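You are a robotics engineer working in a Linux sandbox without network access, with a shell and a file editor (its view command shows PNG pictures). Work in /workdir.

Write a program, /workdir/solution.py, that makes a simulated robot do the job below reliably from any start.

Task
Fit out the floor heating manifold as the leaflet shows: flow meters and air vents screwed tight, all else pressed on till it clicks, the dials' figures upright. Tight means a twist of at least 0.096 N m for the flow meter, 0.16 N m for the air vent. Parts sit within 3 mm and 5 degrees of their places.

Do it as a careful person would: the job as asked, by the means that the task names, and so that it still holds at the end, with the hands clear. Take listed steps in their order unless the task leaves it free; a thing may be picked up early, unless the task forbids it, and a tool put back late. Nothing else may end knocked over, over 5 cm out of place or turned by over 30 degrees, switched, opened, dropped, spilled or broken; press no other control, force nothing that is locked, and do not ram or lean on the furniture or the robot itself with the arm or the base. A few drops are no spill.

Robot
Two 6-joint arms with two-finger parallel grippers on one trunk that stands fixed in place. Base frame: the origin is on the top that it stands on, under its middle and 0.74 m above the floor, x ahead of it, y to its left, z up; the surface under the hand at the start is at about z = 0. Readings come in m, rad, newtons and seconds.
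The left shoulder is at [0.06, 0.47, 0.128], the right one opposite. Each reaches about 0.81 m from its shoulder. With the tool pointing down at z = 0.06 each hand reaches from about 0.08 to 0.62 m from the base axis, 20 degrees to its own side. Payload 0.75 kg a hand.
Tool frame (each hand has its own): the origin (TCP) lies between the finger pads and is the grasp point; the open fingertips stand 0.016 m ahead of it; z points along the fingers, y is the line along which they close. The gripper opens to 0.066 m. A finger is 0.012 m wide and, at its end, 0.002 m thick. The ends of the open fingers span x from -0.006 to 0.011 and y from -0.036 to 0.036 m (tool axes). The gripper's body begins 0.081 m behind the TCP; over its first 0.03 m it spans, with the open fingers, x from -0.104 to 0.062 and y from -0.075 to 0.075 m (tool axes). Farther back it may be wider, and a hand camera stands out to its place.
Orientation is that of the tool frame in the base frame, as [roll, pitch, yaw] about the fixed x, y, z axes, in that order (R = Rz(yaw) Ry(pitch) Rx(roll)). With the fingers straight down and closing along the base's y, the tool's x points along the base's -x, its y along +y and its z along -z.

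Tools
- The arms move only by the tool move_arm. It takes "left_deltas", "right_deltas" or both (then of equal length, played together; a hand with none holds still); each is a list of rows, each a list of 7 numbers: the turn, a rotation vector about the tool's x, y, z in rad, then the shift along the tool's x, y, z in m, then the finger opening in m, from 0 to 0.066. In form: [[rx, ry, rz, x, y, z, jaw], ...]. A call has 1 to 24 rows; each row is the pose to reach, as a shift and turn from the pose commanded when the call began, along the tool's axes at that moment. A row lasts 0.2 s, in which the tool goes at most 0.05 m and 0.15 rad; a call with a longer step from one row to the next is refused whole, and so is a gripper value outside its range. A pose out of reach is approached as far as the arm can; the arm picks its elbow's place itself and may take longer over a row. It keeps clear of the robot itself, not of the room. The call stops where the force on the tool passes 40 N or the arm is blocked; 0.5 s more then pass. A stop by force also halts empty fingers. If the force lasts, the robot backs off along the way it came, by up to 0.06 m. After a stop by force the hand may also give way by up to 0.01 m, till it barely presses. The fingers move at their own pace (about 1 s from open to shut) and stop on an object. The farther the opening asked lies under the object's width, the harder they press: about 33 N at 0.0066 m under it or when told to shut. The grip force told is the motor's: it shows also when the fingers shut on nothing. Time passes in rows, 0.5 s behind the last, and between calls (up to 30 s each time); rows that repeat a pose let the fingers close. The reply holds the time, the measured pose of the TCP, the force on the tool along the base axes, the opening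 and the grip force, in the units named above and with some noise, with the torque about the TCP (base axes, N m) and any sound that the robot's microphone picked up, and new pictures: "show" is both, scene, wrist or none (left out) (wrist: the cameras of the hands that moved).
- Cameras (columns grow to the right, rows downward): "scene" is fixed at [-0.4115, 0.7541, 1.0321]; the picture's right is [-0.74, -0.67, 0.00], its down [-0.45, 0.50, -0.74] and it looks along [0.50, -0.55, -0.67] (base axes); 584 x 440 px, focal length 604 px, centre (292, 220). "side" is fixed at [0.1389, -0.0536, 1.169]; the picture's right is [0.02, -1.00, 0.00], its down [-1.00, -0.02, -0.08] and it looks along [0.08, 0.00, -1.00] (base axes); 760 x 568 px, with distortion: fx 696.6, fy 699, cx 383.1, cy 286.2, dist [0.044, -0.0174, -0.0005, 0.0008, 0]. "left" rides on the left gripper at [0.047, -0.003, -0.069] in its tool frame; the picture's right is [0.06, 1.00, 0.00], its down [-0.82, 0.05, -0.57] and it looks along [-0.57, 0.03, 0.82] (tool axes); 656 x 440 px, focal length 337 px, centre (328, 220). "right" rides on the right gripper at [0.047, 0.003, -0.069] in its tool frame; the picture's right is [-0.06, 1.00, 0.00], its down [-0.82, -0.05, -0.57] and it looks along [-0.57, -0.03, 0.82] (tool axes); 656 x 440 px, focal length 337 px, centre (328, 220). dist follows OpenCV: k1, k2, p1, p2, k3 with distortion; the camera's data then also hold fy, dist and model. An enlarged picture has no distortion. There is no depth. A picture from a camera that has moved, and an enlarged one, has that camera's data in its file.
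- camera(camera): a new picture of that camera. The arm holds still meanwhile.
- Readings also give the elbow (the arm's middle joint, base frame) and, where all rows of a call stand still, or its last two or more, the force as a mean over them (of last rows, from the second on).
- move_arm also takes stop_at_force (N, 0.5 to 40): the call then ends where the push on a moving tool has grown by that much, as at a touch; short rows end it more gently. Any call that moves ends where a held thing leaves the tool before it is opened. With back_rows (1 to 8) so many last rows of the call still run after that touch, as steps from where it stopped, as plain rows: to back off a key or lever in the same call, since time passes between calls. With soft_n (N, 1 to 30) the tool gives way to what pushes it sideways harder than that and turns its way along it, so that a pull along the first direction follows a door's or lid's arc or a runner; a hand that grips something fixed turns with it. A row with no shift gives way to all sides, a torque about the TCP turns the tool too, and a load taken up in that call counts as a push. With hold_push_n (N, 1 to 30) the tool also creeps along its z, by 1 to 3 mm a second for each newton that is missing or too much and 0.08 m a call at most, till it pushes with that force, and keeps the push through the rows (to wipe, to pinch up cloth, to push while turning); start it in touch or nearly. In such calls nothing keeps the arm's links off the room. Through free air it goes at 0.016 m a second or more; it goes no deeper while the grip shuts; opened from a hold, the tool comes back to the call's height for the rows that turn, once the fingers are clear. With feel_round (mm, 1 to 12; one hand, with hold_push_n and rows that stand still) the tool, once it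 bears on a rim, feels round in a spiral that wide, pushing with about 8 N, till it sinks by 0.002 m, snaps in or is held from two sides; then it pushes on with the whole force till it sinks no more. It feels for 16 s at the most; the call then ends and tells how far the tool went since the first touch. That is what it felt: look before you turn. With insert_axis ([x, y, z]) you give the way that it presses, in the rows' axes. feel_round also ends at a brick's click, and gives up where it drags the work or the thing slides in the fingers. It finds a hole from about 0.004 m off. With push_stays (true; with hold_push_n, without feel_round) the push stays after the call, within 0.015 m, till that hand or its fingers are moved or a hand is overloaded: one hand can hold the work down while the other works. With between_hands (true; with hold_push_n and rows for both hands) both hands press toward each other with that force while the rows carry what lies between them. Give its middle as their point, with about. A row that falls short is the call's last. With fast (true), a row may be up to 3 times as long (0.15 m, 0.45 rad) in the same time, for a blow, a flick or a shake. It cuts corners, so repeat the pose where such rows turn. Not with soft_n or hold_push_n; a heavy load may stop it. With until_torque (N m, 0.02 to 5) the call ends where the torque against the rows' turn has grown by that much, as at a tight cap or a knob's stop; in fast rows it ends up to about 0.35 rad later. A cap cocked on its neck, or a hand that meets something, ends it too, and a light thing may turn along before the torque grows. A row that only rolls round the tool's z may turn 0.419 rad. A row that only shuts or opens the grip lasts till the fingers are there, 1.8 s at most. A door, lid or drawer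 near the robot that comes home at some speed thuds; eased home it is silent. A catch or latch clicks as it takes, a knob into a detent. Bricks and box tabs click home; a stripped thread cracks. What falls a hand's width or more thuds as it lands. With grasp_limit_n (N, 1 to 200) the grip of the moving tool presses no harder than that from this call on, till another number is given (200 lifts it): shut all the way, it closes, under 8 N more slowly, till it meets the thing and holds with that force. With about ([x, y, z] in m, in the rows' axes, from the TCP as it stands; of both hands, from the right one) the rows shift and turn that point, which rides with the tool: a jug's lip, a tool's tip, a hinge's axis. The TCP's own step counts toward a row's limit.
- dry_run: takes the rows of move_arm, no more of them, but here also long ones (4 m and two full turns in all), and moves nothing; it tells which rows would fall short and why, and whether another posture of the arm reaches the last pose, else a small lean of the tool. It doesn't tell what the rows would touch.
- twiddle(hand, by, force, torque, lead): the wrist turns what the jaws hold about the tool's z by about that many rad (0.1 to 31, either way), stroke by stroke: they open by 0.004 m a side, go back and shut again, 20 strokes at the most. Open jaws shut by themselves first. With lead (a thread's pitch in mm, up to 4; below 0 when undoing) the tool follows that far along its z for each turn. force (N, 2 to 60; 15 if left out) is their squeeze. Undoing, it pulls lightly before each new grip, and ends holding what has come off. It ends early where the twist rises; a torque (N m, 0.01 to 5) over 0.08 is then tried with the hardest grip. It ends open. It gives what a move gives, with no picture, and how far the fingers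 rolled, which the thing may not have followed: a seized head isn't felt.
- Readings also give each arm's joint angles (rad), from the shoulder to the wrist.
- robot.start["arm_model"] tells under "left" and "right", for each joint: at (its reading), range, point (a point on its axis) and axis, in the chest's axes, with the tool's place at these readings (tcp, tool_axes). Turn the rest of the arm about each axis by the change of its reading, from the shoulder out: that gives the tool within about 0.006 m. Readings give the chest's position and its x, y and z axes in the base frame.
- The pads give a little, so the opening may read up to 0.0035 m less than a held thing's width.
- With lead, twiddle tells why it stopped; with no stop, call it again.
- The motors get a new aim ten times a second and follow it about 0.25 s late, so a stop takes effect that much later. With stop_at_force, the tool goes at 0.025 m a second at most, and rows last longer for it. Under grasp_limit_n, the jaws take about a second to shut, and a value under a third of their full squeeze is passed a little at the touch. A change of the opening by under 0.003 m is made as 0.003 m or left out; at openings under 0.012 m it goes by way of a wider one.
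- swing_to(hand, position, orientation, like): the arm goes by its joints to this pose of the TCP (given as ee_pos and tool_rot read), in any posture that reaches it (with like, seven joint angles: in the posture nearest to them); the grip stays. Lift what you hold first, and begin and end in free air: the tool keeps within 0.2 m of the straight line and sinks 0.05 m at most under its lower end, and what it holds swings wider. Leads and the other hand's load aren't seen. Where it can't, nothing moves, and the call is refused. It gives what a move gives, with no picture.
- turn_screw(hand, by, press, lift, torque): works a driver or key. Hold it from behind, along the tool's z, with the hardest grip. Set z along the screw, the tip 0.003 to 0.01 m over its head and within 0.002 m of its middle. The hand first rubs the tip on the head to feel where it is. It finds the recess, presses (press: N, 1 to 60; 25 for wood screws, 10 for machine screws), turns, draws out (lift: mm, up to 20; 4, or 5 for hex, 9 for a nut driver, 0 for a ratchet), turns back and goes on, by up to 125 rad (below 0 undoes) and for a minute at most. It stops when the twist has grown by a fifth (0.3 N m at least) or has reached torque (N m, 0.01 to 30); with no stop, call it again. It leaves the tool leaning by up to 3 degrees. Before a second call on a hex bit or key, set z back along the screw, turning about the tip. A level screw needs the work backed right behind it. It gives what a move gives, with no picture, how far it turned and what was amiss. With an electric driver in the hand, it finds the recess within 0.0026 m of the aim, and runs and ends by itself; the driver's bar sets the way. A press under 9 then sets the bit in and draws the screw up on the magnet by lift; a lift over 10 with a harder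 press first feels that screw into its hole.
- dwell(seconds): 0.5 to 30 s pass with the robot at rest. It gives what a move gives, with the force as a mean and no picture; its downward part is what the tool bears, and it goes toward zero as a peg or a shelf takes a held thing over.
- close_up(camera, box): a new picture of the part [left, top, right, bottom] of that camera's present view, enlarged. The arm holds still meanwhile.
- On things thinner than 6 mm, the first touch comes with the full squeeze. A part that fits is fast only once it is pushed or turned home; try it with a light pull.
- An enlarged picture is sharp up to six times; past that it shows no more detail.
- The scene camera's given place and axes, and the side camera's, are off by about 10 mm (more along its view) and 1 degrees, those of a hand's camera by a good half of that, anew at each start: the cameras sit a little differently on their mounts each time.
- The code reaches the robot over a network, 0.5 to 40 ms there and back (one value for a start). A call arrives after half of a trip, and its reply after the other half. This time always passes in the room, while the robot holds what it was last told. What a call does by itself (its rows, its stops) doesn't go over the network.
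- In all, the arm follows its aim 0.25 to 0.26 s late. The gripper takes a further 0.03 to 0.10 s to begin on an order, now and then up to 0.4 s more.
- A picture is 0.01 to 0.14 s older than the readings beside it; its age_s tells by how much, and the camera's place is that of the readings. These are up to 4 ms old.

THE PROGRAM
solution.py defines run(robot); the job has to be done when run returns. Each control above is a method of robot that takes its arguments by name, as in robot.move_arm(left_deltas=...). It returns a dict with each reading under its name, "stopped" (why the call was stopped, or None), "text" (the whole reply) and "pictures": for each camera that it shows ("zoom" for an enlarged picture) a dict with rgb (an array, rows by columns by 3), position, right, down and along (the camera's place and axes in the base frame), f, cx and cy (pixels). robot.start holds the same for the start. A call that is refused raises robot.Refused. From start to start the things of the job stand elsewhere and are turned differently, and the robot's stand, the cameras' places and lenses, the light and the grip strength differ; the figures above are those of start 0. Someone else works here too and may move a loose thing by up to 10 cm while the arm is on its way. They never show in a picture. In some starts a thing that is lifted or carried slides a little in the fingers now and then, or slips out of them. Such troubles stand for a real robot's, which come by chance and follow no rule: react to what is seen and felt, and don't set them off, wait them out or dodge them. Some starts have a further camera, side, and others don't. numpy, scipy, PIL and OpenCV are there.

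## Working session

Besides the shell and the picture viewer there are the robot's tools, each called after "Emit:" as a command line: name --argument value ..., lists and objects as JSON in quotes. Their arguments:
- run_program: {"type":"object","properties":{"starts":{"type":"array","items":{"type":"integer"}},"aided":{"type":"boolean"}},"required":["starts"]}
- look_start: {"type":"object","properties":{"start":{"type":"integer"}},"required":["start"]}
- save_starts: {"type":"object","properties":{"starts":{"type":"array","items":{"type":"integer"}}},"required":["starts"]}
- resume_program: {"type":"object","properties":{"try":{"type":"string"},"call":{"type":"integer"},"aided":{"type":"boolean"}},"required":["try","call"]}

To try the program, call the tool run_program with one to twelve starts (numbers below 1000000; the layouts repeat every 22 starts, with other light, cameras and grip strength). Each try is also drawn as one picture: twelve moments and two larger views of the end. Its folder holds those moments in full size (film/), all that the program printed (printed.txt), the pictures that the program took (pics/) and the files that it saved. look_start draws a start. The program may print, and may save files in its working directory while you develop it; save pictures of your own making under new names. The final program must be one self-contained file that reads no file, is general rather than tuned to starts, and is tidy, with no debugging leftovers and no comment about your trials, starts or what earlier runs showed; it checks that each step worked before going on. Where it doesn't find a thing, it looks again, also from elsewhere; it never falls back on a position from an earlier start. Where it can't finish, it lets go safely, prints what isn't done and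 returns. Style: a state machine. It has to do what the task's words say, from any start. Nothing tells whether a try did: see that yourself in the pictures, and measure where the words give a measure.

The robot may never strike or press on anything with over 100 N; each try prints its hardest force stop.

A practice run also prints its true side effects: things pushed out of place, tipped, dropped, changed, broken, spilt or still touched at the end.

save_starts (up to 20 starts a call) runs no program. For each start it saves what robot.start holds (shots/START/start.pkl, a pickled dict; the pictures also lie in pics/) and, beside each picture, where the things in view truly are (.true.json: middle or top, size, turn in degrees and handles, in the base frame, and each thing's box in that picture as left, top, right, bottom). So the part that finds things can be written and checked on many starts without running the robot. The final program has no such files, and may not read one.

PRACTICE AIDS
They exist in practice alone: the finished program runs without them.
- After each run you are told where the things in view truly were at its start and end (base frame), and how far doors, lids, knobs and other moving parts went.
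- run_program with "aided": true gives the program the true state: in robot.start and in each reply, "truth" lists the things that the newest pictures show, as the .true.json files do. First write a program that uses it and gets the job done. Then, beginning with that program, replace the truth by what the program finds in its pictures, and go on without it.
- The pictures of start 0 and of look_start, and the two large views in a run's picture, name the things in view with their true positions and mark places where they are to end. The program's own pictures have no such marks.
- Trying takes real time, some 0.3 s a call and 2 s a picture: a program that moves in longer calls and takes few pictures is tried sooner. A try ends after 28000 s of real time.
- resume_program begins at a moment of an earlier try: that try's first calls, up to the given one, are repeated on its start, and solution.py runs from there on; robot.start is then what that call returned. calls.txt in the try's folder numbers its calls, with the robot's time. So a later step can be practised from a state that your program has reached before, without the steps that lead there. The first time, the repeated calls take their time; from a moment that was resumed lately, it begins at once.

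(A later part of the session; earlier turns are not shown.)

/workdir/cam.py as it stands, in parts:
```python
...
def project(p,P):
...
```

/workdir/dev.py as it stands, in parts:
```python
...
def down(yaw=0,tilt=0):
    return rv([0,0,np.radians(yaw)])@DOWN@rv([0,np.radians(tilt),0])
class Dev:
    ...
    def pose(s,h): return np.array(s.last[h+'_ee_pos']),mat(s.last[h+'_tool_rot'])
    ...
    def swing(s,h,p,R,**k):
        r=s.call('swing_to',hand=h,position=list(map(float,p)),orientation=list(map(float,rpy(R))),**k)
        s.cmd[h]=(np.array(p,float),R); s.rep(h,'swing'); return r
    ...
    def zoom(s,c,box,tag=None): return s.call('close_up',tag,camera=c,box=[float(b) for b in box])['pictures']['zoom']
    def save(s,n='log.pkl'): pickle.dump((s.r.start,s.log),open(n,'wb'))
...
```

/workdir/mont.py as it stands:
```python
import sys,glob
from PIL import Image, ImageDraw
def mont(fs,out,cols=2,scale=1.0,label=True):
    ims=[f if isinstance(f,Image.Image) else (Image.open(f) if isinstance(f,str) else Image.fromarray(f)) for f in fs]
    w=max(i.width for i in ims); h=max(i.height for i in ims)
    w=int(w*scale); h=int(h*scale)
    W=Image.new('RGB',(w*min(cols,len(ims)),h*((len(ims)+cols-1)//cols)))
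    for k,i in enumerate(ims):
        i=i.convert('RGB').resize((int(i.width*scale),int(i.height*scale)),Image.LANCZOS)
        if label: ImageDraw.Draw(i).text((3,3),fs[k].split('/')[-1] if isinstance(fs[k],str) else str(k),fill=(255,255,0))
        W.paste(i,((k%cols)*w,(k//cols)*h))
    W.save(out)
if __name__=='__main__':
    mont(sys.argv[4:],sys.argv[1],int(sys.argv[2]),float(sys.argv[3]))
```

View /workdir/v/a.png

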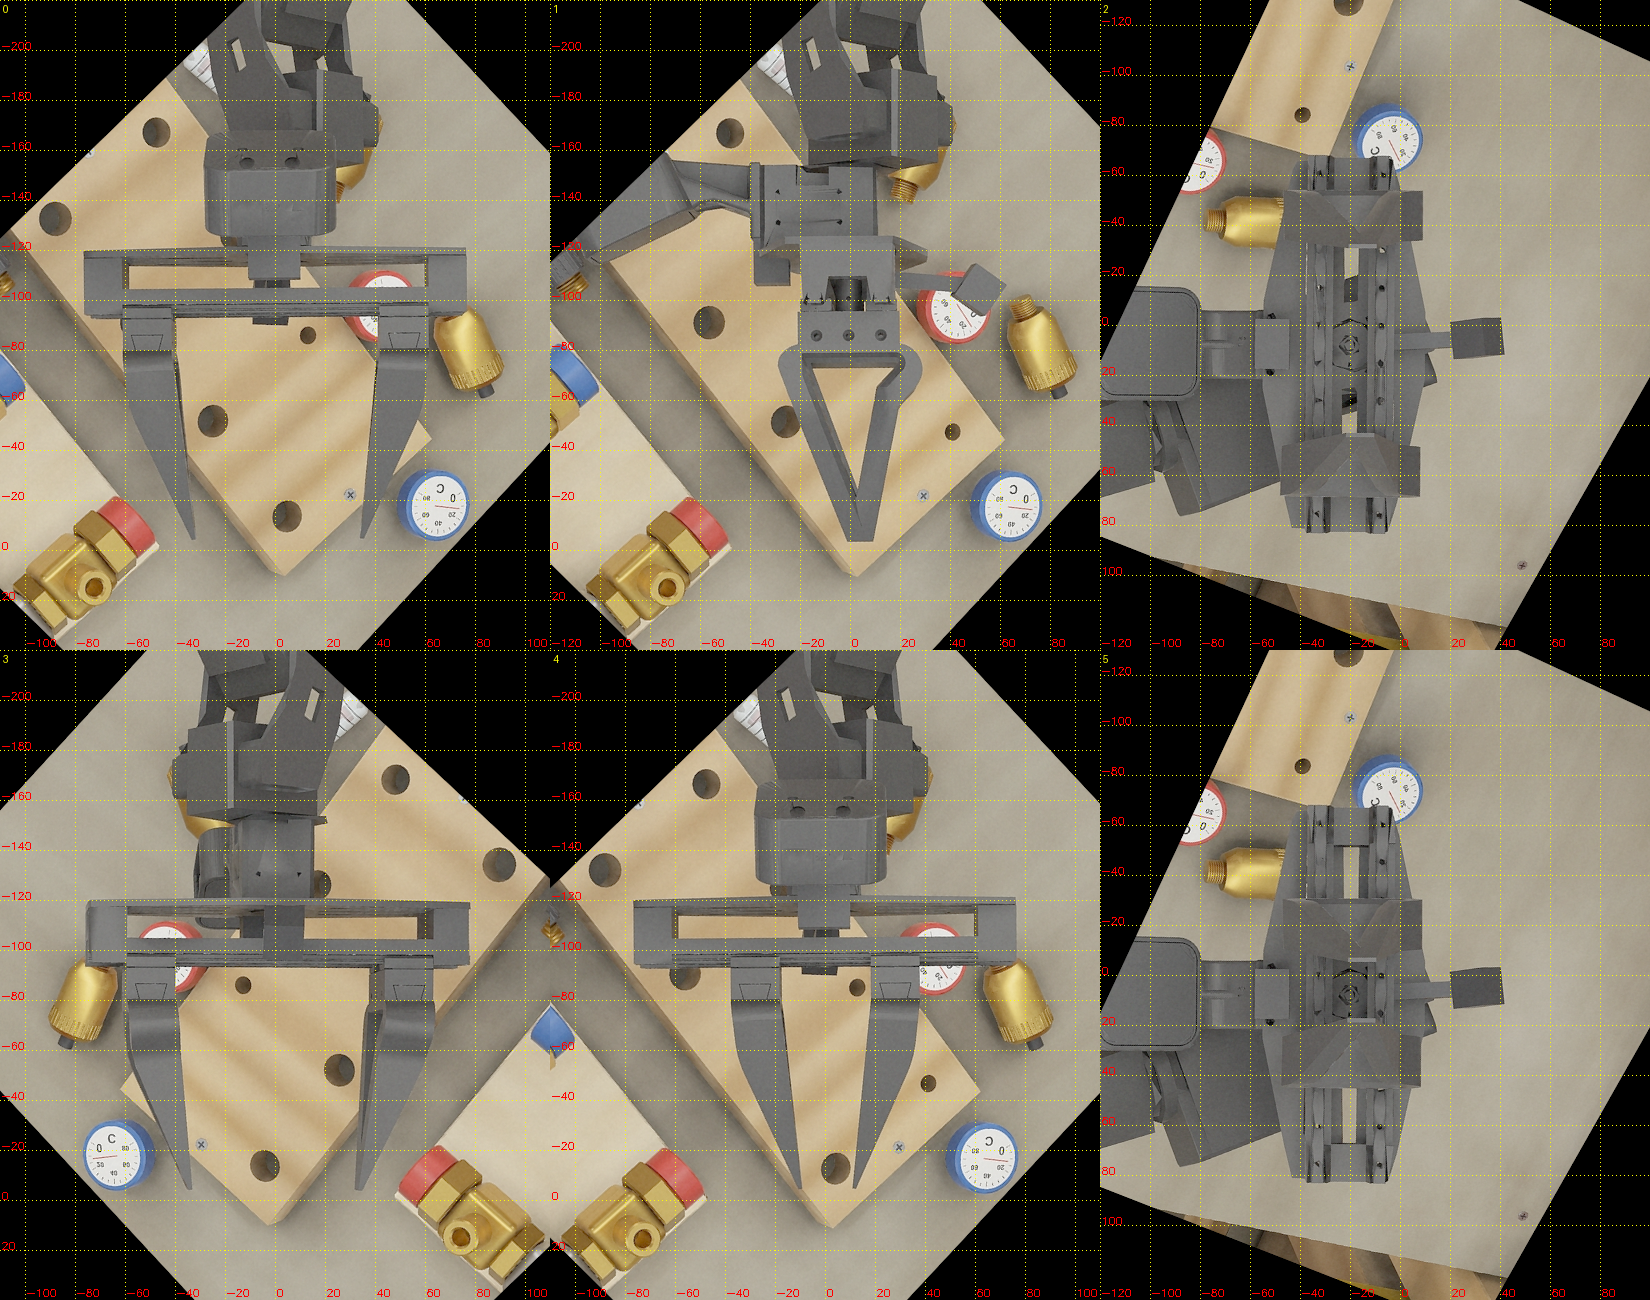

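```bash
cd /workdir; cat > solution.py <<'EOF'
import os,sys,time
def run(robot):
    sys.path.insert(0,'/workdir')
    from dev import Dev,down,np,rv
    import kin
    from cam import project
    d=Dev(robot)
    def shot(h,P,half,pic):
        u,v=project(pic,np.array(P))[0]; H,W=pic['rgb'].shape[:2]
        s=half/np.linalg.norm(P-pic['position'])*pic['f']
        u=np.clip(u,s,W-s); v=np.clip(v,s*H/W,H-s*H/W)
        return d.zoom(h,[u-s,v-s*H/W,u+s,v+s*H/W])
    def view(h,P,yaw,tilt,dist,half,ang=25):
        R=down(yaw,tilt); a=R@[-np.sin(np.radians(ang)),0,np.cos(np.radians(ang))]
        p=np.array(P)-a*dist-R@[.047,0,-.069]
        try: d.swing(h,p,R)
        except robot.Refused as e: d.say(P,e); return
        d.go(h,d.cmd[h][0]*2-d.pose(h)[0])
        pic=d.pic(h); shot(h,np.array(P),half,pic)
    d.swing('right',[0.30,-0.55,0.3],down(0))
    view('left',[0.413,0.006,0.10],-50,-25,0.14,0.05)
    view('left',[0.313,0.006,0.10],-50,-35,0.14,0.05)
    view('left',[0.313,0.068,0.10],-50,-35,0.14,0.05)
    view('left',[0.297,0.315,0.01],-60,0,0.15,0.06)
    view('left',[0.365,0.345,0.015],-60,0,0.15,0.06)
    view('left',[0.46,0.29,0.025],-20,20,0.16,0.05)
    view('left',[0.313,-0.204,0.095],-70,-40,0.17,0.05)
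    d.swing('left',[0.30,0.45,0.3],down(0))
    view('right',[0.313,-0.204,0.095],50,-25,0.15,0.06)
    view('right',[0.28,-0.385,0.01],0,-15,0.16,0.08)
    view('right',[0.504,-0.352,0.03],0,-30,0.17,0.07)
    d.save()
EOF
```

```text
(no output)
```

Emit:
run_program --starts '[1]' --aided true

```text
start 1: the program ran to its end; ended at 26 s after 42 calls; force stops 2, the hardest at 64 N; side effects: none; picture: runs/008_start1/film.png
truly, at the start (base frame, m): flow meter middle [0.208, 0.054, 0.011], turned 27.0 degrees; locking collar middle [0.294, -0.419, 0.008], turned -175.0 degrees; adapter ring middle [0.183, -0.308, 0.006], turned -134.0 degrees; valve actuator middle [0.242, -0.482, 0.026], turned 159.0 degrees; flow meter middle [0.268, 0.148, 0.011], turned 107.0 degrees; locking collar middle [0.395, -0.342, 0.008], turned 36.0 degrees; adapter ring middle [0.269, -0.353, 0.006], turned -12.0 degrees; valve actuator middle [0.616, -0.455, 0.026], turned -79.0 degrees; flow meter middle [0.189, 0.303, 0.011], turned 53.0 degrees; locking collar middle [0.529, -0.031, 0.008], turned 175.0 degrees; adapter ring middle [0.518, -0.259, 0.006], turned -95.0 degrees; valve actuator middle [0.504, -0.352, 0.026], turned 89.0 degrees; flow meter middle [0.297, 0.315, 0.011], turned 122.0 degrees; locking collar middle [0.357, -0.461, 0.008], turned -79.0 degrees; adapter ring middle [0.53, -0.153, 0.006], turned 29.0 degrees; valve actuator middle [0.501, -0.471, 0.026], turned 105.0 degrees
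truly, at the end (base frame, m): flow meter middle [0.208, 0.054, 0.011], turned 27.0 degrees; locking collar middle [0.294, -0.419, 0.008], turned -175.0 degrees; adapter ring middle [0.183, -0.308, 0.006], turned -134.0 degrees; valve actuator middle [0.242, -0.482, 0.026], turned 159.0 degrees; flow meter middle [0.268, 0.148, 0.011], turned 107.0 degrees; locking collar middle [0.395, -0.342, 0.008], turned 36.0 degrees; adapter ring middle [0.269, -0.353, 0.006], turned -12.0 degrees; valve actuator middle [0.616, -0.455, 0.026], turned -79.0 degrees; flow meter middle [0.189, 0.303, 0.011], turned 53.0 degrees; locking collar middle [0.529, -0.031, 0.008], turned 175.0 degrees; adapter ring middle [0.518, -0.259, 0.006], turned -95.0 degrees; valve actuator middle [0.504, -0.352, 0.026], turned 89.0 degrees; flow meter middle [0.297, 0.315, 0.011], turned 122.0 degrees; locking collar middle [0.357, -0.461, 0.008], turned -79.0 degrees; adapter ring middle [0.53, -0.153, 0.006], turned 29.0 degrees; valve actuator middle [0.501, -0.471, 0.026], turned 105.0 degrees
```

```bash
cd /workdir; python3 mont.py v/a.png 3 1 runs/008_start1/pics/*zoom.png; grep -v ^swing runs/008_start1/dev.txt | cut -c1-150
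```

```text
go left t 3.8 real 1.3 p [0.3916 0.0319 0.1448] err mm [-0.5  4.  -8.8] deg [0.8 0.8 0.4] F [-3.0, 5.1, -2.1] T [-0.12, -0.08, 0.04] jaw 0.066 0.0 Non
go left t 5.9 real 1.8 p [0.2845 0.0416 0.1348] err mm [ -0.5   3.  -20.3] deg [2.2 0.9 0.1] F [0.6, -1.2, -3.5] T [-0.1, -0.09, -0.03] jaw 0.066 0.0 
go left t 7.7 real 1.5 p [0.2828 0.1031 0.1344] err mm [ -3.4   2.1 -16.8] deg [ 2.   0.9 -0.1] F [-0.5, -0.5, -2.6] T [-0.07, -0.03, 0.01] jaw 0.066 
go left t 9.8 real 1.7 p [0.2867 0.3305 0.0744] err mm [-1.6  1.1 -7.5] deg [ 0.7  1.  -0.2] F [2.2, -0.9, -1.8] T [-0.03, -0.14, -0.03] jaw 0.066 0.0
go left t 11.5 real 1.8 p [0.3565 0.3593 0.0812] err mm [-5.1  1.2 -4.8] deg [ 0.3  0.7 -0.3] F [-3.7, 0.8, -0.9] T [-0.04, -0.13, 0.0] jaw 0.066 0.1 
go left t 14.1 real 1.4 p [0.4661 0.2874 0.1033] err mm [-2.5  2.  -6.2] deg [ 0.4  0.8 -0.4] F [-6.3, 3.0, -2.2] T [0.04, -0.14, 0.01] jaw 0.066 0.0 
go left t 17.3 real 3.2 p [0.48   0.0158 0.0838] err mm [ 377.   392.3 -109.2] deg [26.6 15.2 28.7] F [5.5, 7.4, 5.7] T [-0.29, 0.34, -0.07] jaw 0.064
go right t 21.2 real 1.3 p [ 0.2842 -0.2381  0.1456] err mm [-0.8 -2.3 -5.8] deg [-0.8  0.7  0. ] F [-0.6, 0.1, -0.3] T [0.07, -0.05, -0.03] jaw 0.066
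go right t 23.3 real 1.9 p [ 0.2395 -0.3865  0.0782] err mm [-1.2  0.4 -1.7] deg [-0.3  0.6  0. ] F [3.3, 1.3, -0.9] T [0.04, -0.12, 0.03] jaw 0.066 0
go right t 25.5 real 1.5 p [ 0.4412 -0.3513  0.0907] err mm [-4.8 -1.3 -7.3] deg [-0.4  1.  -0.2] F [-4.0, -1.7, -0.7] T [0.04, -0.12, 0.05] jaw 0.066
```

View /workdir/v/a.png

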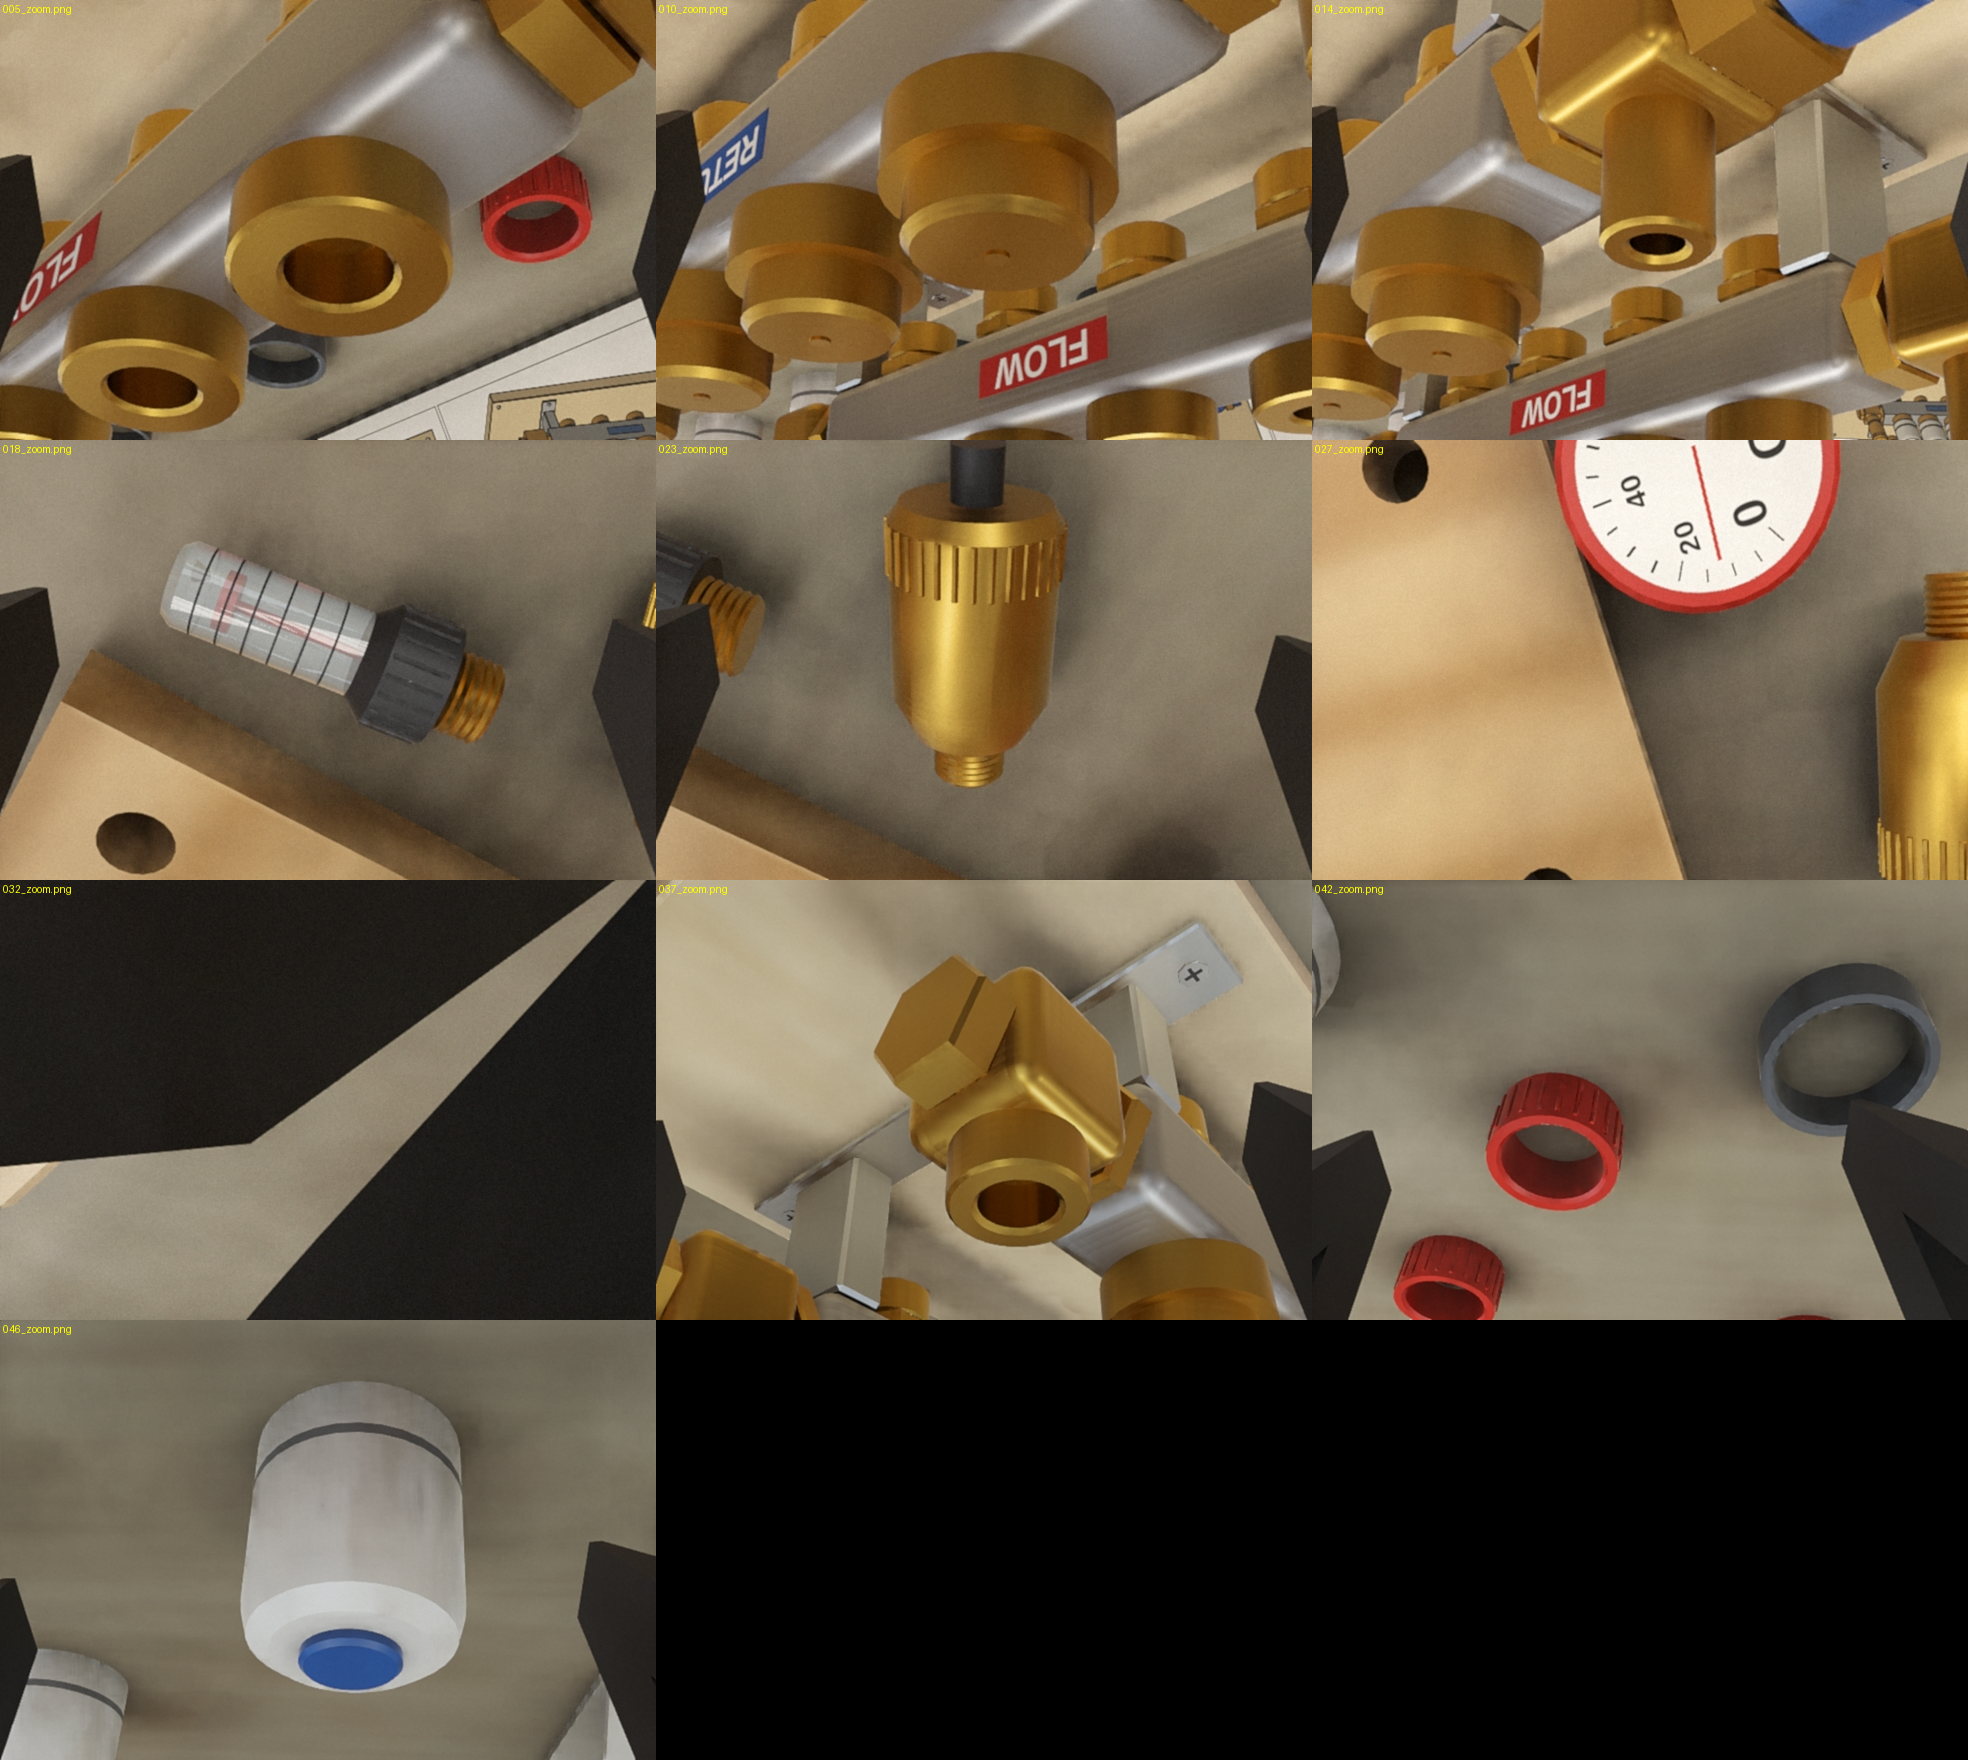

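```bash
mkdir -p /workdir/src; cd /workdir; cat > src/a_base.py <<'EOF'
import enum
from dataclasses import dataclass, field

import cv2
import numpy as np
from scipy.spatial.transform import Rotation

cv2.setNumThreads(1)

MM = 0.001
DEG = np.pi / 180
X, Y, Z = np.eye(3)


# ---------------------------------------------------------------- geometry

def norm(v):
    return np.linalg.norm(v, axis=-1)


def unit(v):
    return v / np.maximum(norm(v), 1e-12)[..., None]


def turn(vector):
    return cv2.Rodrigues(np.asarray(vector, float))[0]


def turn_vector(matrix):
    return Rotation.from_matrix(matrix).as_rotvec()


def angle_between(a, b):
    return np.arccos(np.clip(unit(a) @ unit(b), -1, 1))


def turn_onto(a, b):
    """The shortest turn that takes direction a to direction b."""
    axis = np.cross(a, b)
    if norm(axis) < 1e-9:
        axis = np.cross(a, X if abs(a[0]) < 0.9 else Y)
    return turn(unit(axis) * angle_between(a, b))


def heading(angle):
    return np.array([np.cos(angle), np.sin(angle), 0.0])


def wrap(angle):
    return (angle + np.pi) % (2 * np.pi) - np.pi


class Pose:
    """A rigid transform. pose @ pose chains two, pose(points) maps points."""

    def __init__(self, p=(0, 0, 0), R=None):
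        self.p = np.array(p, float)
        self.R = np.eye(3) if R is None else R

    def __matmul__(self, other):
        return Pose(self(other.p), self.R @ other.R)

    def __call__(self, points):
        return np.asarray(points) @ self.R.T + self.p

    @property
    def inv(self):
        return Pose(-self.p @ self.R, self.R.T)

    @property
    def axis(self):
        return self.R[:, 2]

    def shifted(self, shift):
        return Pose(self.p + shift, self.R)

    def turned(self, vector, pivot):
        R = turn(vector)
        return Pose(pivot + R @ (self.p - pivot), R @ self.R)

    def twisted(self, twist, pivot):
        return self.turned(twist[:3], pivot).shifted(twist[3:])

    def twist_to(self, other):
        return np.r_[turn_vector(other.R @ self.R.T), other.p - self.p]

    def toward(self, other, share):
        return self.twisted(self.twist_to(other) * share, self.p)
EOF
cat > src/b_shapes.py <<'EOF'


# ---------------------------------------------------------------- shapes and their edges

# For each material, a mix of red, green and blue that rises where the material ends.
# An edge between two materials is read in the mix of the one listed first.
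MIXES = {
    "dark": (1.0, 0.0, -0.6),
    "red": (-0.2, 1.0, 0.0),
    "blue": (1.0, 0.0, -0.3),
    "brass": (-0.22, 0.0, 1.0),
    "white": (0.5, 0.0, -1.0),
    "wood": (-0.8, 0.0, 0.8),
    "board": (-0.5, -0.5, 0.0),
}
MATERIALS = list(MIXES)
MIX = np.array(list(MIXES.values()), np.float32)


@dataclass
class Edges:
    """Points on edges, each with its direction, the way out of its material and that material."""
    point: np.ndarray
    along: np.ndarray
    out: np.ndarray
    material: np.ndarray

    def __len__(self):
        return len(self.point)

    def __getitem__(self, keep):
        return Edges(self.point[keep], self.along[keep], self.out[keep], self.material[keep])

    def placed(self, pose):
        return Edges(pose(self.point), self.along @ pose.R.T, self.out @ pose.R.T, self.material)

    @staticmethod
    def of(point, along, out, material):
        point, along, out = np.broadcast_arrays(point, along, out)
        return Edges(point, along, out, np.full(len(point), MATERIALS.index(material)))

    @staticmethod
    def join(pieces):
        if not pieces:
            return Edges.of(np.zeros((0, 3)), X, Y, "dark")
        return Edges(*(np.concatenate([getattr(piece, name) for piece in pieces])
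                       for name in ("point", "along", "out", "material")))


class Lathe:
    """A turned shape round the z axis.

    The profile runs up the outside and down the inside. Each of its rows is
    radius and height in mm, and the material from there to the next row.
    """

    def __init__(self, *profile, step=1.5 * MM):
        self.r, self.z = np.array([row[:2] for row in profile], float).T * MM
        self.skin = [row[2] for row in profile[:-1]]
        self.run = unit(np.c_[np.diff(self.r), np.diff(self.z)])
        self.normal = np.c_[self.run[:, 1], -self.run[:, 0]]
        self.radius, self.bottom, self.top = self.r.max(), self.z.min(), self.z.max()
        self.step = step
        self.closed = profile[0][:2] == profile[-1][:2]

    def covers(self, points, eye):
        """Whether the shape lies between each point and the eye."""
        ray = unit(eye - points)[:, None, :]
        start = points[:, None, :]
        r0, z0, dr, dz = self.r[:-1], self.z[:-1], np.diff(self.r), np.diff(self.z) + 1e-6
        slope = dr / dz
        level, rise = r0 + slope * (start[..., 2] - z0), slope * ray[..., 2]
        a = (ray[..., :2] ** 2).sum(-1) - rise ** 2 + 1e-12
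        b = (ray[..., :2] * start[..., :2]).sum(-1) - level * rise
        square = b * b - a * ((start[..., :2] ** 2).sum(-1) - level ** 2)
        root = np.sqrt(np.maximum(square, 0))
        hit = np.zeros(a.shape, bool)
        for reach in ((root - b) / a, (-root - b) / a):
            share = (start[..., 2] + reach * ray[..., 2] - z0) / dz
            hit |= (square > 0) & (reach > 0.6 * MM) & (share >= 0) & (share <= 1)
        return hit.any(1)

    def rim(self, before, after, eye, step):
        """The edge between two bands of the profile, where it is an outline or a change of material."""
        r, z = self.r[after], self.z[after]
        angles = np.linspace(0, 2 * np.pi, max(10, int(2 * np.pi * r / step)), endpoint=False)
        radial = np.c_[np.cos(angles), np.sin(angles), 0 * angles]
        point, along = r * radial + z * Z, np.cross(Z, radial)
        bands = (before, after)
        normals = [self.normal[k, 0] * radial + self.normal[k, 1] * Z for k in bands]
        facing = [((eye - point) * n).sum(1) > 0 for n in normals]
        skins = [self.skin[k] for k in bands]
        found = []
        if self.normal[before] @ self.run[after] < 0:
            for k in (0, 1):
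                if skins[k]:
                    outline = Edges.of(point, along, normals[0] + normals[1], skins[k])
                    found.append(outline[facing[k] & ~facing[1 - k]])
        if skins[0] != skins[1]:
            k = min((0, 1), key=lambda i: MATERIALS.index(skins[i]) if skins[i] else len(MATERIALS))
            out = (self.run[bands[k], 0] * radial + self.run[bands[k], 1] * Z) * (1 - 2 * k)
            found.append(Edges.of(point, along, out, skins[k])[facing[0] & facing[1]])
        return found

    def flanks(self, band, eye, step):
        """The two lines along which the eye's rays graze a band of the profile."""
        nr, nz = self.normal[band]
        length = np.hypot(np.diff(self.r)[band], np.diff(self.z)[band])
        if nr < 0.05 or length < 1.5 * MM or not self.skin[band]:
            return []
        cosine = (nr * self.r[band] + nz * (self.z[band] - eye[2])) / (nr * norm(eye[:2]) + 1e-9)
        if abs(cosine) >= 1:
            return []
        count = int(np.ceil(length / step))
        distance = ((np.arange(count) + 0.5) / count * length)[:, None]
        found = []
        for side in (-1, 1):
            radial = heading(np.arctan2(eye[1], eye[0]) + side * np.arccos(cosine))
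            along = self.run[band, 0] * radial + self.run[band, 1] * Z
            start = self.r[band] * radial + self.z[band] * Z
            found.append(Edges.of(start + distance * along, along, nr * radial + nz * Z, self.skin[band]))
        return found

    def edges(self, pose, eye, step=None):
        """The edges that an eye sees of the shape at this pose."""
        eye, step = pose.inv(eye), step or self.step
        found = []
        for band in range(len(self.skin)):
            if band or self.closed:
                found += self.rim(band - 1, band, eye, step)
            found += self.flanks(band, eye, step)
        found = Edges.join(found)
        lifted = found.point + 0.1 * MM * unit(found.out)
        return found[~self.covers(lifted, eye)].placed(pose)


class Solids:
    """Upright boxes and upright cylinders, to test lines of sight and clearances against."""

    def __init__(self, boxes, posts):
        boxes = np.array(boxes, float).reshape(-1, 3, 2)
        self.low, self.high = boxes.min(2), boxes.max(2)
        self.posts = np.array(posts, float).reshape(-1, 5)  # x, y, radius, bottom, top

    def covers(self, points, eye):
        ray = unit(eye - points)[:, None, :] + 1e-9
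        start = points[:, None, :] + 1.5 * MM * ray
        length = norm(eye - points)[:, None]
        near, far = (self.low - start) / ray, (self.high - start) / ray
        enter, leave = np.minimum(near, far).max(2), np.maximum(near, far).min(2)
        boxed = (leave > np.maximum(enter, 0)) & (enter < length)
        offset = start[..., :2] - self.posts[:, :2]
        a, b = (ray[..., :2] ** 2).sum(2), (ray[..., :2] * offset).sum(2)
        square = b * b - a * ((offset ** 2).sum(2) - (self.posts[:, 2] - 0.4 * MM) ** 2)
        root = np.sqrt(np.maximum(square, 0))
        near, far = ((self.posts[:, k] - start[..., 2]) / ray[..., 2] for k in (3, 4))
        enter = np.maximum((-root - b) / a, np.minimum(near, far))
        leave = np.minimum((root - b) / a, np.maximum(near, far))
        return boxed.any(1) | ((square > 0) & (leave > np.maximum(enter, 0)) & (enter < length)).any(1)

    def distance(self, points):
        points = points[:, None, :]
        gap = np.maximum(self.low - points, points - self.high)
        to_boxes = norm(np.maximum(gap, 0)) + np.minimum(gap.max(2), 0)
        radial = norm(points[..., :2] - self.posts[:, :2]) - self.posts[:, 2]
        axial = np.maximum(self.posts[:, 3] - points[..., 2], points[..., 2] - self.posts[:, 4])
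        to_posts = np.hypot(np.maximum(radial, 0), np.maximum(axial, 0)) + np.minimum(np.maximum(radial, axial), 0)
        return np.concatenate([to_boxes, to_posts], 1).min(1, initial=1.0)


def rectangle_edges(centre, u, v, material, step):
    """The border of the rectangle with this centre and these half sides."""
    pieces = []
    for along, out in ((u, v), (u, -v), (v, u), (v, -u)):
        count = max(2, int(2 * norm(along) / step))
        share = (np.arange(count)[:, None] + 0.5) / count * 2 - 1
        pieces.append(Edges.of(centre + out + share * along, unit(along), unit(out), material))
    return Edges.join(pieces)
EOF
cat > src/d_view.py <<'EOF'


# ---------------------------------------------------------------- pictures

@dataclass
class Fit:
    pose: Pose
    information: np.ndarray  # on a twist about the pivot, from the picture alone
    share: float             # of the edge points in view that were found
    count: int               # of the edge points in view


class View:
    """A picture, the pose of its camera (right, down, along) and the pixels that the hand hides."""

    def __init__(self, picture, camera):
        self.rgb = picture["rgb"]
        self.f, self.centre = picture["f"], np.array([picture["cx"], picture["cy"]]) - 0.5
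        self.camera = camera
        self.hidden = np.zeros(self.rgb.shape[:2], np.uint8)
        self.size = np.array(self.rgb.shape[1::-1])
        level = max(float(np.median(self.rgb[::8, ::8].max(2))), 60.0)
        self.smooth = cv2.GaussianBlur(self.rgb.astype(np.float32) / level, (0, 0), 0.7)

    def project(self, points):
        local = self.camera.inv(points)
        return local[..., :2] / np.maximum(local[..., 2:], 1e-3) * self.f + self.centre

    def rays(self, pixels):
        flat = (np.asarray(pixels, float) - self.centre) / self.f
        return np.concatenate([flat, np.ones_like(flat[..., :1])], -1) @ self.camera.R.T

    def on_level(self, pixels, height):
        rays = self.rays(pixels)
        return self.camera.p + rays * (height - self.camera.p[2]) / np.minimum(rays[..., 2:], -1e-3)

    def hide(self, points, margin=3):
        """Marks the hull of these points as hidden."""
        pixels = np.clip(self.project(points), -3000, 3000).round().astype(np.int32)
        hull = cv2.convexHull(pixels)
        cv2.fillConvexPoly(self.hidden, hull, 1)
        cv2.polylines(self.hidden, [hull], True, 1, 2 * margin)

    def shows(self, pixels, border=2):
        inside = ((pixels >= border) & (pixels <= self.size - 1 - border)).all(-1)
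        return inside & (self.at(self.hidden, pixels) == 0)

    def at(self, image, pixels):
        index = np.clip(np.rint(pixels), 0, self.size - 1).astype(int)
        return image[index[..., 1], index[..., 0]]

    def trace(self, edges):
        """The edge points in view, their pixels and their outward normals in the picture."""
        pixels = self.project(edges.point)
        keep = self.shows(pixels)
        edges, pixels = edges[keep], pixels[keep]
        along = unit(self.project(edges.point + 1e-4 * edges.along) - pixels)
        normals = np.c_[along[:, 1], -along[:, 0]]
        outward = ((self.project(edges.point + 1e-4 * edges.out) - pixels) * normals).sum(1)
        return edges, pixels, normals * np.where(outward < 0, -1, 1)[:, None]

    def crossings(self, pixels, normals, material, reach):
        """Offsets along each normal at which the material seems to end, and their strengths."""
        offsets = np.arange(-reach - 2, reach + 3)
        sideways = np.c_[normals[:, 1], -normals[:, 0]]
        line = pixels[:, None] + offsets[None, :, None] * normals[:, None]
        values = 0
        for side in (-1.2, 0, 1.2):
            where = (line + side * sideways[:, None]).astype(np.float32)
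            values = values + cv2.remap(self.smooth, where, None, cv2.INTER_LINEAR, borderMode=cv2.BORDER_REPLICATE)
        values = np.einsum("ijk,ik->ij", values, MIX[material]) / 3
        slope = (values[:, 2:] - values[:, :-2]) / 2
        left, middle, right = slope[:, :-2], slope[:, 1:-1], slope[:, 2:]
        peak = (middle > left) & (middle >= right) & (middle > 0.008) & self.shows(line[:, 2:-2], 1)
        fine = 0.5 * (left - right) / np.minimum(left - 2 * middle + right, -1e-9)
        strength = np.where(peak, middle ** 2 / (middle ** 2 + 0.03 ** 2), 0)
        best = np.argsort(-strength, 1)[:, :4]
        return np.take_along_axis(offsets[2:-2] + np.clip(fine, -1, 1), best, 1), np.take_along_axis(strength, best, 1)

    def fit(self, edges_at, pose, pivot, spread, reaches=(8, 3)):
        """Moves a model onto its edges in the picture.

        edges_at(pose) gives the model's edges. The columns of spread are the twists
        about the pivot by which the pose may be off, one standard deviation each.
        """
        start, state = pose, np.zeros(spread.shape[1])
        for reach in reaches:
            edges, pixels, normals = self.trace(edges_at(pose))
            if len(edges) < 12:
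                return Fit(pose, np.zeros((6, 6)), 0.0, len(edges))
            offsets, strengths = self.crossings(pixels, normals, edges.material, reach)
            local = self.camera.inv(edges.point)
            pull = np.c_[normals, -(normals * local[:, :2]).sum(1) / local[:, 2]] * (self.f / local[:, 2:])
            pull = pull @ self.camera.R.T
            slopes = np.c_[np.cross(edges.point - pivot - (spread @ state)[3:], pull), pull]
            rows, base = slopes @ spread, state
            for width in np.geomspace(reach * 0.6, max(0.8, reach * 0.15), 8):
                miss = offsets - (rows @ (state - base))[:, None]
                odds = strengths * np.exp(-0.5 * (miss / width) ** 2)
                odds = odds / (odds.sum(1, keepdims=True) + 0.15)
                weight, trust = odds.sum(1), 0.25 / width ** 2
                normal = trust * (rows.T * weight) @ rows + np.eye(len(state))
                state = state + np.linalg.solve(normal, trust * rows.T @ (odds * miss).sum(1) - state)
            pose = start.twisted(spread @ state, pivot)
        found = (np.minimum(2 * strengths, 1) * (np.abs(miss) < 1.3)).max(1)
        return Fit(pose, trust * (slopes.T * weight) @ slopes, float(found.mean()), len(edges))

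    def search(self, edges, reach, turns=(0,), scales=(1,), shrink=2, keep=3):
        """The best slides of a model across the picture, as (pixels before, pixels after) of its edge points."""
        edges, pixels, normals = self.trace(edges)
        if len(edges) < 12:
            return []
        pick = np.linspace(0, len(edges) - 1, min(len(edges), 250)).astype(int)
        edges, pixels, normals = edges[pick], pixels[pick], normals[pick]
        small = cv2.resize(self.smooth, None, fx=1 / shrink, fy=1 / shrink, interpolation=cv2.INTER_AREA)
        free = cv2.resize(self.hidden, small.shape[1::-1], interpolation=cv2.INTER_NEAREST) == 0
        span = int(np.ceil(reach / shrink))
        sectors = np.rint(np.arctan2(normals[:, 1], normals[:, 0]) / (np.pi / 6)).astype(int) % 12
        maps = {}
        for material in set(edges.material):
            mixed = small @ MIX[material]
            du, dv = (cv2.Sobel(mixed, cv2.CV_32F, *order, scale=1 / 8) for order in ((1, 0), (0, 1)))
            for sector in set(sectors[edges.material == material]):
                c, s, _ = heading(sector * np.pi / 6)
                slope = np.maximum(c * du + s * dv - np.abs(c * dv - s * du), 0)
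                value = np.where(free, slope / (slope + 0.03), 0.15).astype(np.float32)
                maps[material, sector] = np.pad(cv2.GaussianBlur(value, (0, 0), 1.0), span, constant_values=0.15)
        middle, results = pixels.mean(0), []
        for angle in turns:
            for scale in scales:
                moved = middle + scale * (pixels - middle) @ turn(angle * Z)[:2, :2].T
                cells = np.clip((moved + 0.5) // shrink, 0, np.array(small.shape[1::-1]) - 1).astype(int)
                total = sum(maps[m, s][v:v + 2 * span + 1, u:u + 2 * span + 1]
                            for m, s, (u, v) in zip(edges.material, sectors, cells))
                peaks = np.argwhere(total == cv2.dilate(total, np.ones((7, 7))))
                results += [(total[v, u], moved + (np.array([u, v]) - span) * shrink) for v, u in peaks]
        results.sort(key=lambda result: -result[0])
        chosen = []
        for _, after in results[:60]:
            if len(chosen) < keep and all(norm(after - other).mean() > 2.5 * shrink for other in chosen):
                chosen.append(after)
        return [(edges.point, after) for after in chosen]

    def locate(self, edges_at, pose, pivot, spread, reach, **options):
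        """Like fit, for a model that may be up to reach pixels off."""
        best = Fit(pose, np.zeros((6, 6)), 0.0, 0)
        for points, pixels in self.search(edges_at(pose), reach, **options):
            state = np.zeros(spread.shape[1])
            for _ in range(3):
                images = [self.project(Pose().twisted(spread @ (state + nudge), pivot)(points)).ravel()
                          for nudge in np.r_[[0 * state], 0.01 * np.eye(len(state))]]
                rows = (np.array(images[1:]) - images[0]).T / 0.01
                trust = 2.0 / len(points)
                state = state + np.linalg.solve(trust * rows.T @ rows + np.eye(len(state)),
                                                trust * rows.T @ (pixels.ravel() - images[0]) - state)
            shift = spread @ state
            result = self.fit(edges_at, pose.twisted(shift, pivot), pivot + shift[3:], spread, (10, 5, 3))
            if result.share * result.count ** 0.5 > best.share * best.count ** 0.5:
                best = result
        return best
EOF
cat > geo0.py <<'EOF'
# parametric bench model for measuring
exec(open('src/a_base.py').read()+open('src/b_shapes.py').read()+open('src/d_view.py').read())
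G0=dict(tb=12,bx=95,by=194,xf=50,xr=-50,
 fr=16,fz0=93,fz1=105,fh=8,fc=1,
 rr=18,rz0=78,rz1=90,rr2=15,rz2=101,
 dy=137,dr=8,dzf=115,dzr=100,dh=4,dl=20,
 vy=-134,vr=12,vzf=107,vzr=92,vh=6.5,vl=10,
 czf=78,czr=63,cr=14,cy0=172,cy1=184,
 kz=16,kx0=-105,kx1=155,ky0=236,ky1=352,hx=-80,hy=259,ly=331,hr=8.5,lr=7.5,sr=4.5,
 lx=15,lzf=78,lzr=63,lw=25,lh=6)
def build(g):
    L=[]
    def at(x,y): return Pose([x*MM,y*MM,0])
    def port(r,z0,z1,h,c=1): return Lathe((r+1,z0,None),(r,z0,'brass'),(r,z1-c,'brass'),(r-c,z1,'brass'),(h+.7,z1,'brass'),(h,z1-.7,'dark'),(h,z1-9,None),step=2.5*MM)
    fp=port(g['fr'],g['fz0'],g['fz1'],g['fh'])
    rv=Lathe((g['rr']+1,g['rz0'],None),(g['rr'],g['rz0'],'brass'),(g['rr'],g['rz1'],'brass'),(g['rr2'],g['rz1'],'brass'),(g['rr2'],g['rz2']-1.2,'brass'),(g['rr2']-1.2,g['rz2'],'brass'),(0,g['rz2'],None),step=2.5*MM)
    for y in (75,25,-25,-75): L+=[(fp,at(g['xf'],y)),(rv,at(g['xr'],y))]
    for s,x,col in (('f',g['xf'],'red'),('r',g['xr'],'blue')):
        z=g['dz'+s]; L.append((Lathe((g['dr'],z-g['dl'],'brass'),(g['dr'],z-1,'brass'),(g['dr']-1,z,'brass'),(g['dh']+.7,z,'brass'),(g['dh'],z-.7,'dark'),(g['dh'],z-12,None),step=2*MM),at(x,g['dy'])))
        z=g['vz'+s]; L.append((Lathe((g['vr'],z-g['vl'],'brass'),(g['vr'],z-1,'brass'),(g['vr']-1,z,'brass'),(g['vh']+.7,z,'brass'),(g['vh'],z-.7,'dark'),(g['vh'],z-9,None),step=2*MM),at(x,g['vy'])))
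        L.append((Lathe((g['cr'],g['cy0'],col),(g['cr'],g['cy1'],col),(0,g['cy1'],None),step=2.5*MM),Pose([x*MM,0,g['cz'+s]*MM],turn(-X*np.pi/2))))
    def hole(r): return Lathe((r+1,g['kz'],'wood'),(r,g['kz'],'dark'),(r,g['kz']-5,None),step=2.5*MM)
    for i in range(4):
        L.append((hole(g['hr']),at(g['hx']+70*i,g['hy']))); L.append((hole(g['lr'] if i<2 else g['sr']),at(g['hx']+70*i,g['ly'])))
    boxes=[]; posts=[]
    for s,x,top in (('f',g['xf'],g['fz0']),('r',g['xr'],g['rz0'])):
        c=g['cz'+s]
        boxes+=[(x-15,x+15,-110,110,top-30,top-.5),(x-16,x+16,110,g['cy0']-.5,c-17,c+16),(x-16,x+16,-162,-110,c-17,c+16),(x-13,x+13,170,g['cy1']-1,c-11,c+11),(x-12,x+12,-85,85,top-55,top-30)]
        boxes+=[(x-15,x+15,y-7,y+7,0,top-30) for y in (-100,100)]
        posts+=[(x,g['dy'],g['dr'],c,g['dz'+s]-1),(x,g['vy'],g['vr'],c,g['vz'+s]-1)]
    for y in (75,25,-25,-75): posts+=[(g['xf'],y,g['fr'],g['fz0'],g['fz1']-1),(g['xr'],y,g['rr'],g['rz0'],g['rz1']),(g['xr'],y,g['rr2'],g['rz1'],g['rz2']-1)]
    S=Solids(np.array(boxes)*MM,np.array(posts)*MM)
    flat=Edges.join([rectangle_edges(Z*g['tb']*MM,X*g['bx']*MM,Y*g['by']*MM,'board',8*MM)])
    def edges(pose,eye):
        e=pose.inv(eye); P=[l.edges(p,e) for l,p in L]+[flat]
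        kc=np.array([g['kx0']+g['kx1'],g['ky0']+g['ky1'],2*g['kz']])/2*MM
        top=rectangle_edges(kc,X*(g['kx1']-g['kx0'])/2*MM,Y*(g['ky1']-g['ky0'])/2*MM,'wood',8*MM)
        near=((e-top.point)*top.out).sum(1)>0
        top.point=top.point-np.outer(near,Z)*g['kz']*MM; P.append(top)
        for s,x,col in (('f',g['xf'],'red'),('r',g['xr'],'blue')):
            if e[0]<(x-g['lx']-20)*MM: P.append(rectangle_edges(np.array([x-g['lx'],0,g['lz'+s]])*MM,Y*g['lw']*MM,Z*g['lh']*MM,col,3*MM))
        E=Edges.join(P)
        return E[~S.covers(E.point,e)].placed(pose)
    return edges
def campose(p): return Pose(p['position'],Rotation.from_matrix(np.array([p['right'],p['down'],p['along']]).T).as_matrix())
COL={'dark':(255,0,255),'red':(0,255,0),'blue':(255,255,0),'brass':(0,255,255),'white':(255,0,0),'wood':(0,0,255),'board':(255,0,0)}
def draw(v,E,s=1,im=None):
    if im is None: im=cv2.resize(v.rgb,None,fx=s,fy=s,interpolation=cv2.INTER_CUBIC)
    E,px,n=v.trace(E)
    for p,m in zip(px,E.material): cv2.circle(im,tuple(((p+.5)*s*16-8).round().astype(int).tolist()),14,COL[MATERIALS[m]],-1,cv2.LINE_AA,4)
    return im
def darkmask(v):
    m=(cv2.GaussianBlur(v.rgb.max(2),(0,0),2)<62).astype(np.uint8)
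    m=cv2.morphologyEx(m,cv2.MORPH_OPEN,np.ones((9,9)))
    n,lab,st,_=cv2.connectedComponentsWithStats(m)
    v.hidden=cv2.dilate(np.isin(lab,[i for i in range(1,n) if st[i,4]>4000]).astype(np.uint8),np.ones((7,7)))
EOF
cat > t2.py <<'EOF'
from geo0 import *
import pickle,time
from mont import mont
st,log=pickle.load(open('runs/006_start1/log.pkl','rb'))
E=build(G0); M=Pose([0.3634,-0.069,0.005]); ims=[]
pics=[r['pictures'][k['camera']] for n,t,k,r in log if n=='camera']
for p in pics[0:40:5]+[pics[39]]:
    v=View(p,campose(p)); darkmask(v); t=time.time()
    F=v.locate(lambda q:E(q,v.camera.p),M,v.camera.p,np.diag([.07,.07,.07,.01,.01,.01]),70,turns=(-.08,-.04,0,.04,.08),scales=(.95,1,1.05),shrink=3)
    print(round(F.share,2),F.count,round(time.time()-t,2),np.degrees(turn_vector(F.pose.R)).round(1))
    ims.append(draw(v,E(F.pose,v.camera.p)))
mont(ims,'v/a.png',3)
EOF
python3 t2.py
```

```text
0.78 538 0.17 [0.4 0.1 0.4]
0.67 707 0.19 [-0.1  0.7  0.3]
0.72 330 0.17 [0.8 0.1 0.2]
0.68 313 0.17 [0.2 0.5 0.3]
0.44 280 0.17 [5.2 0.8 0.7]
0.51 286 0.17 [5.3 0.9 0.7]
0.65 338 0.17 [5.3 1.3 0.7]
0.55 437 0.17 [ 6.2 -0.3  1.5]
0.51 415 0.18 [ 5.1 -0.6 -0. ]
```

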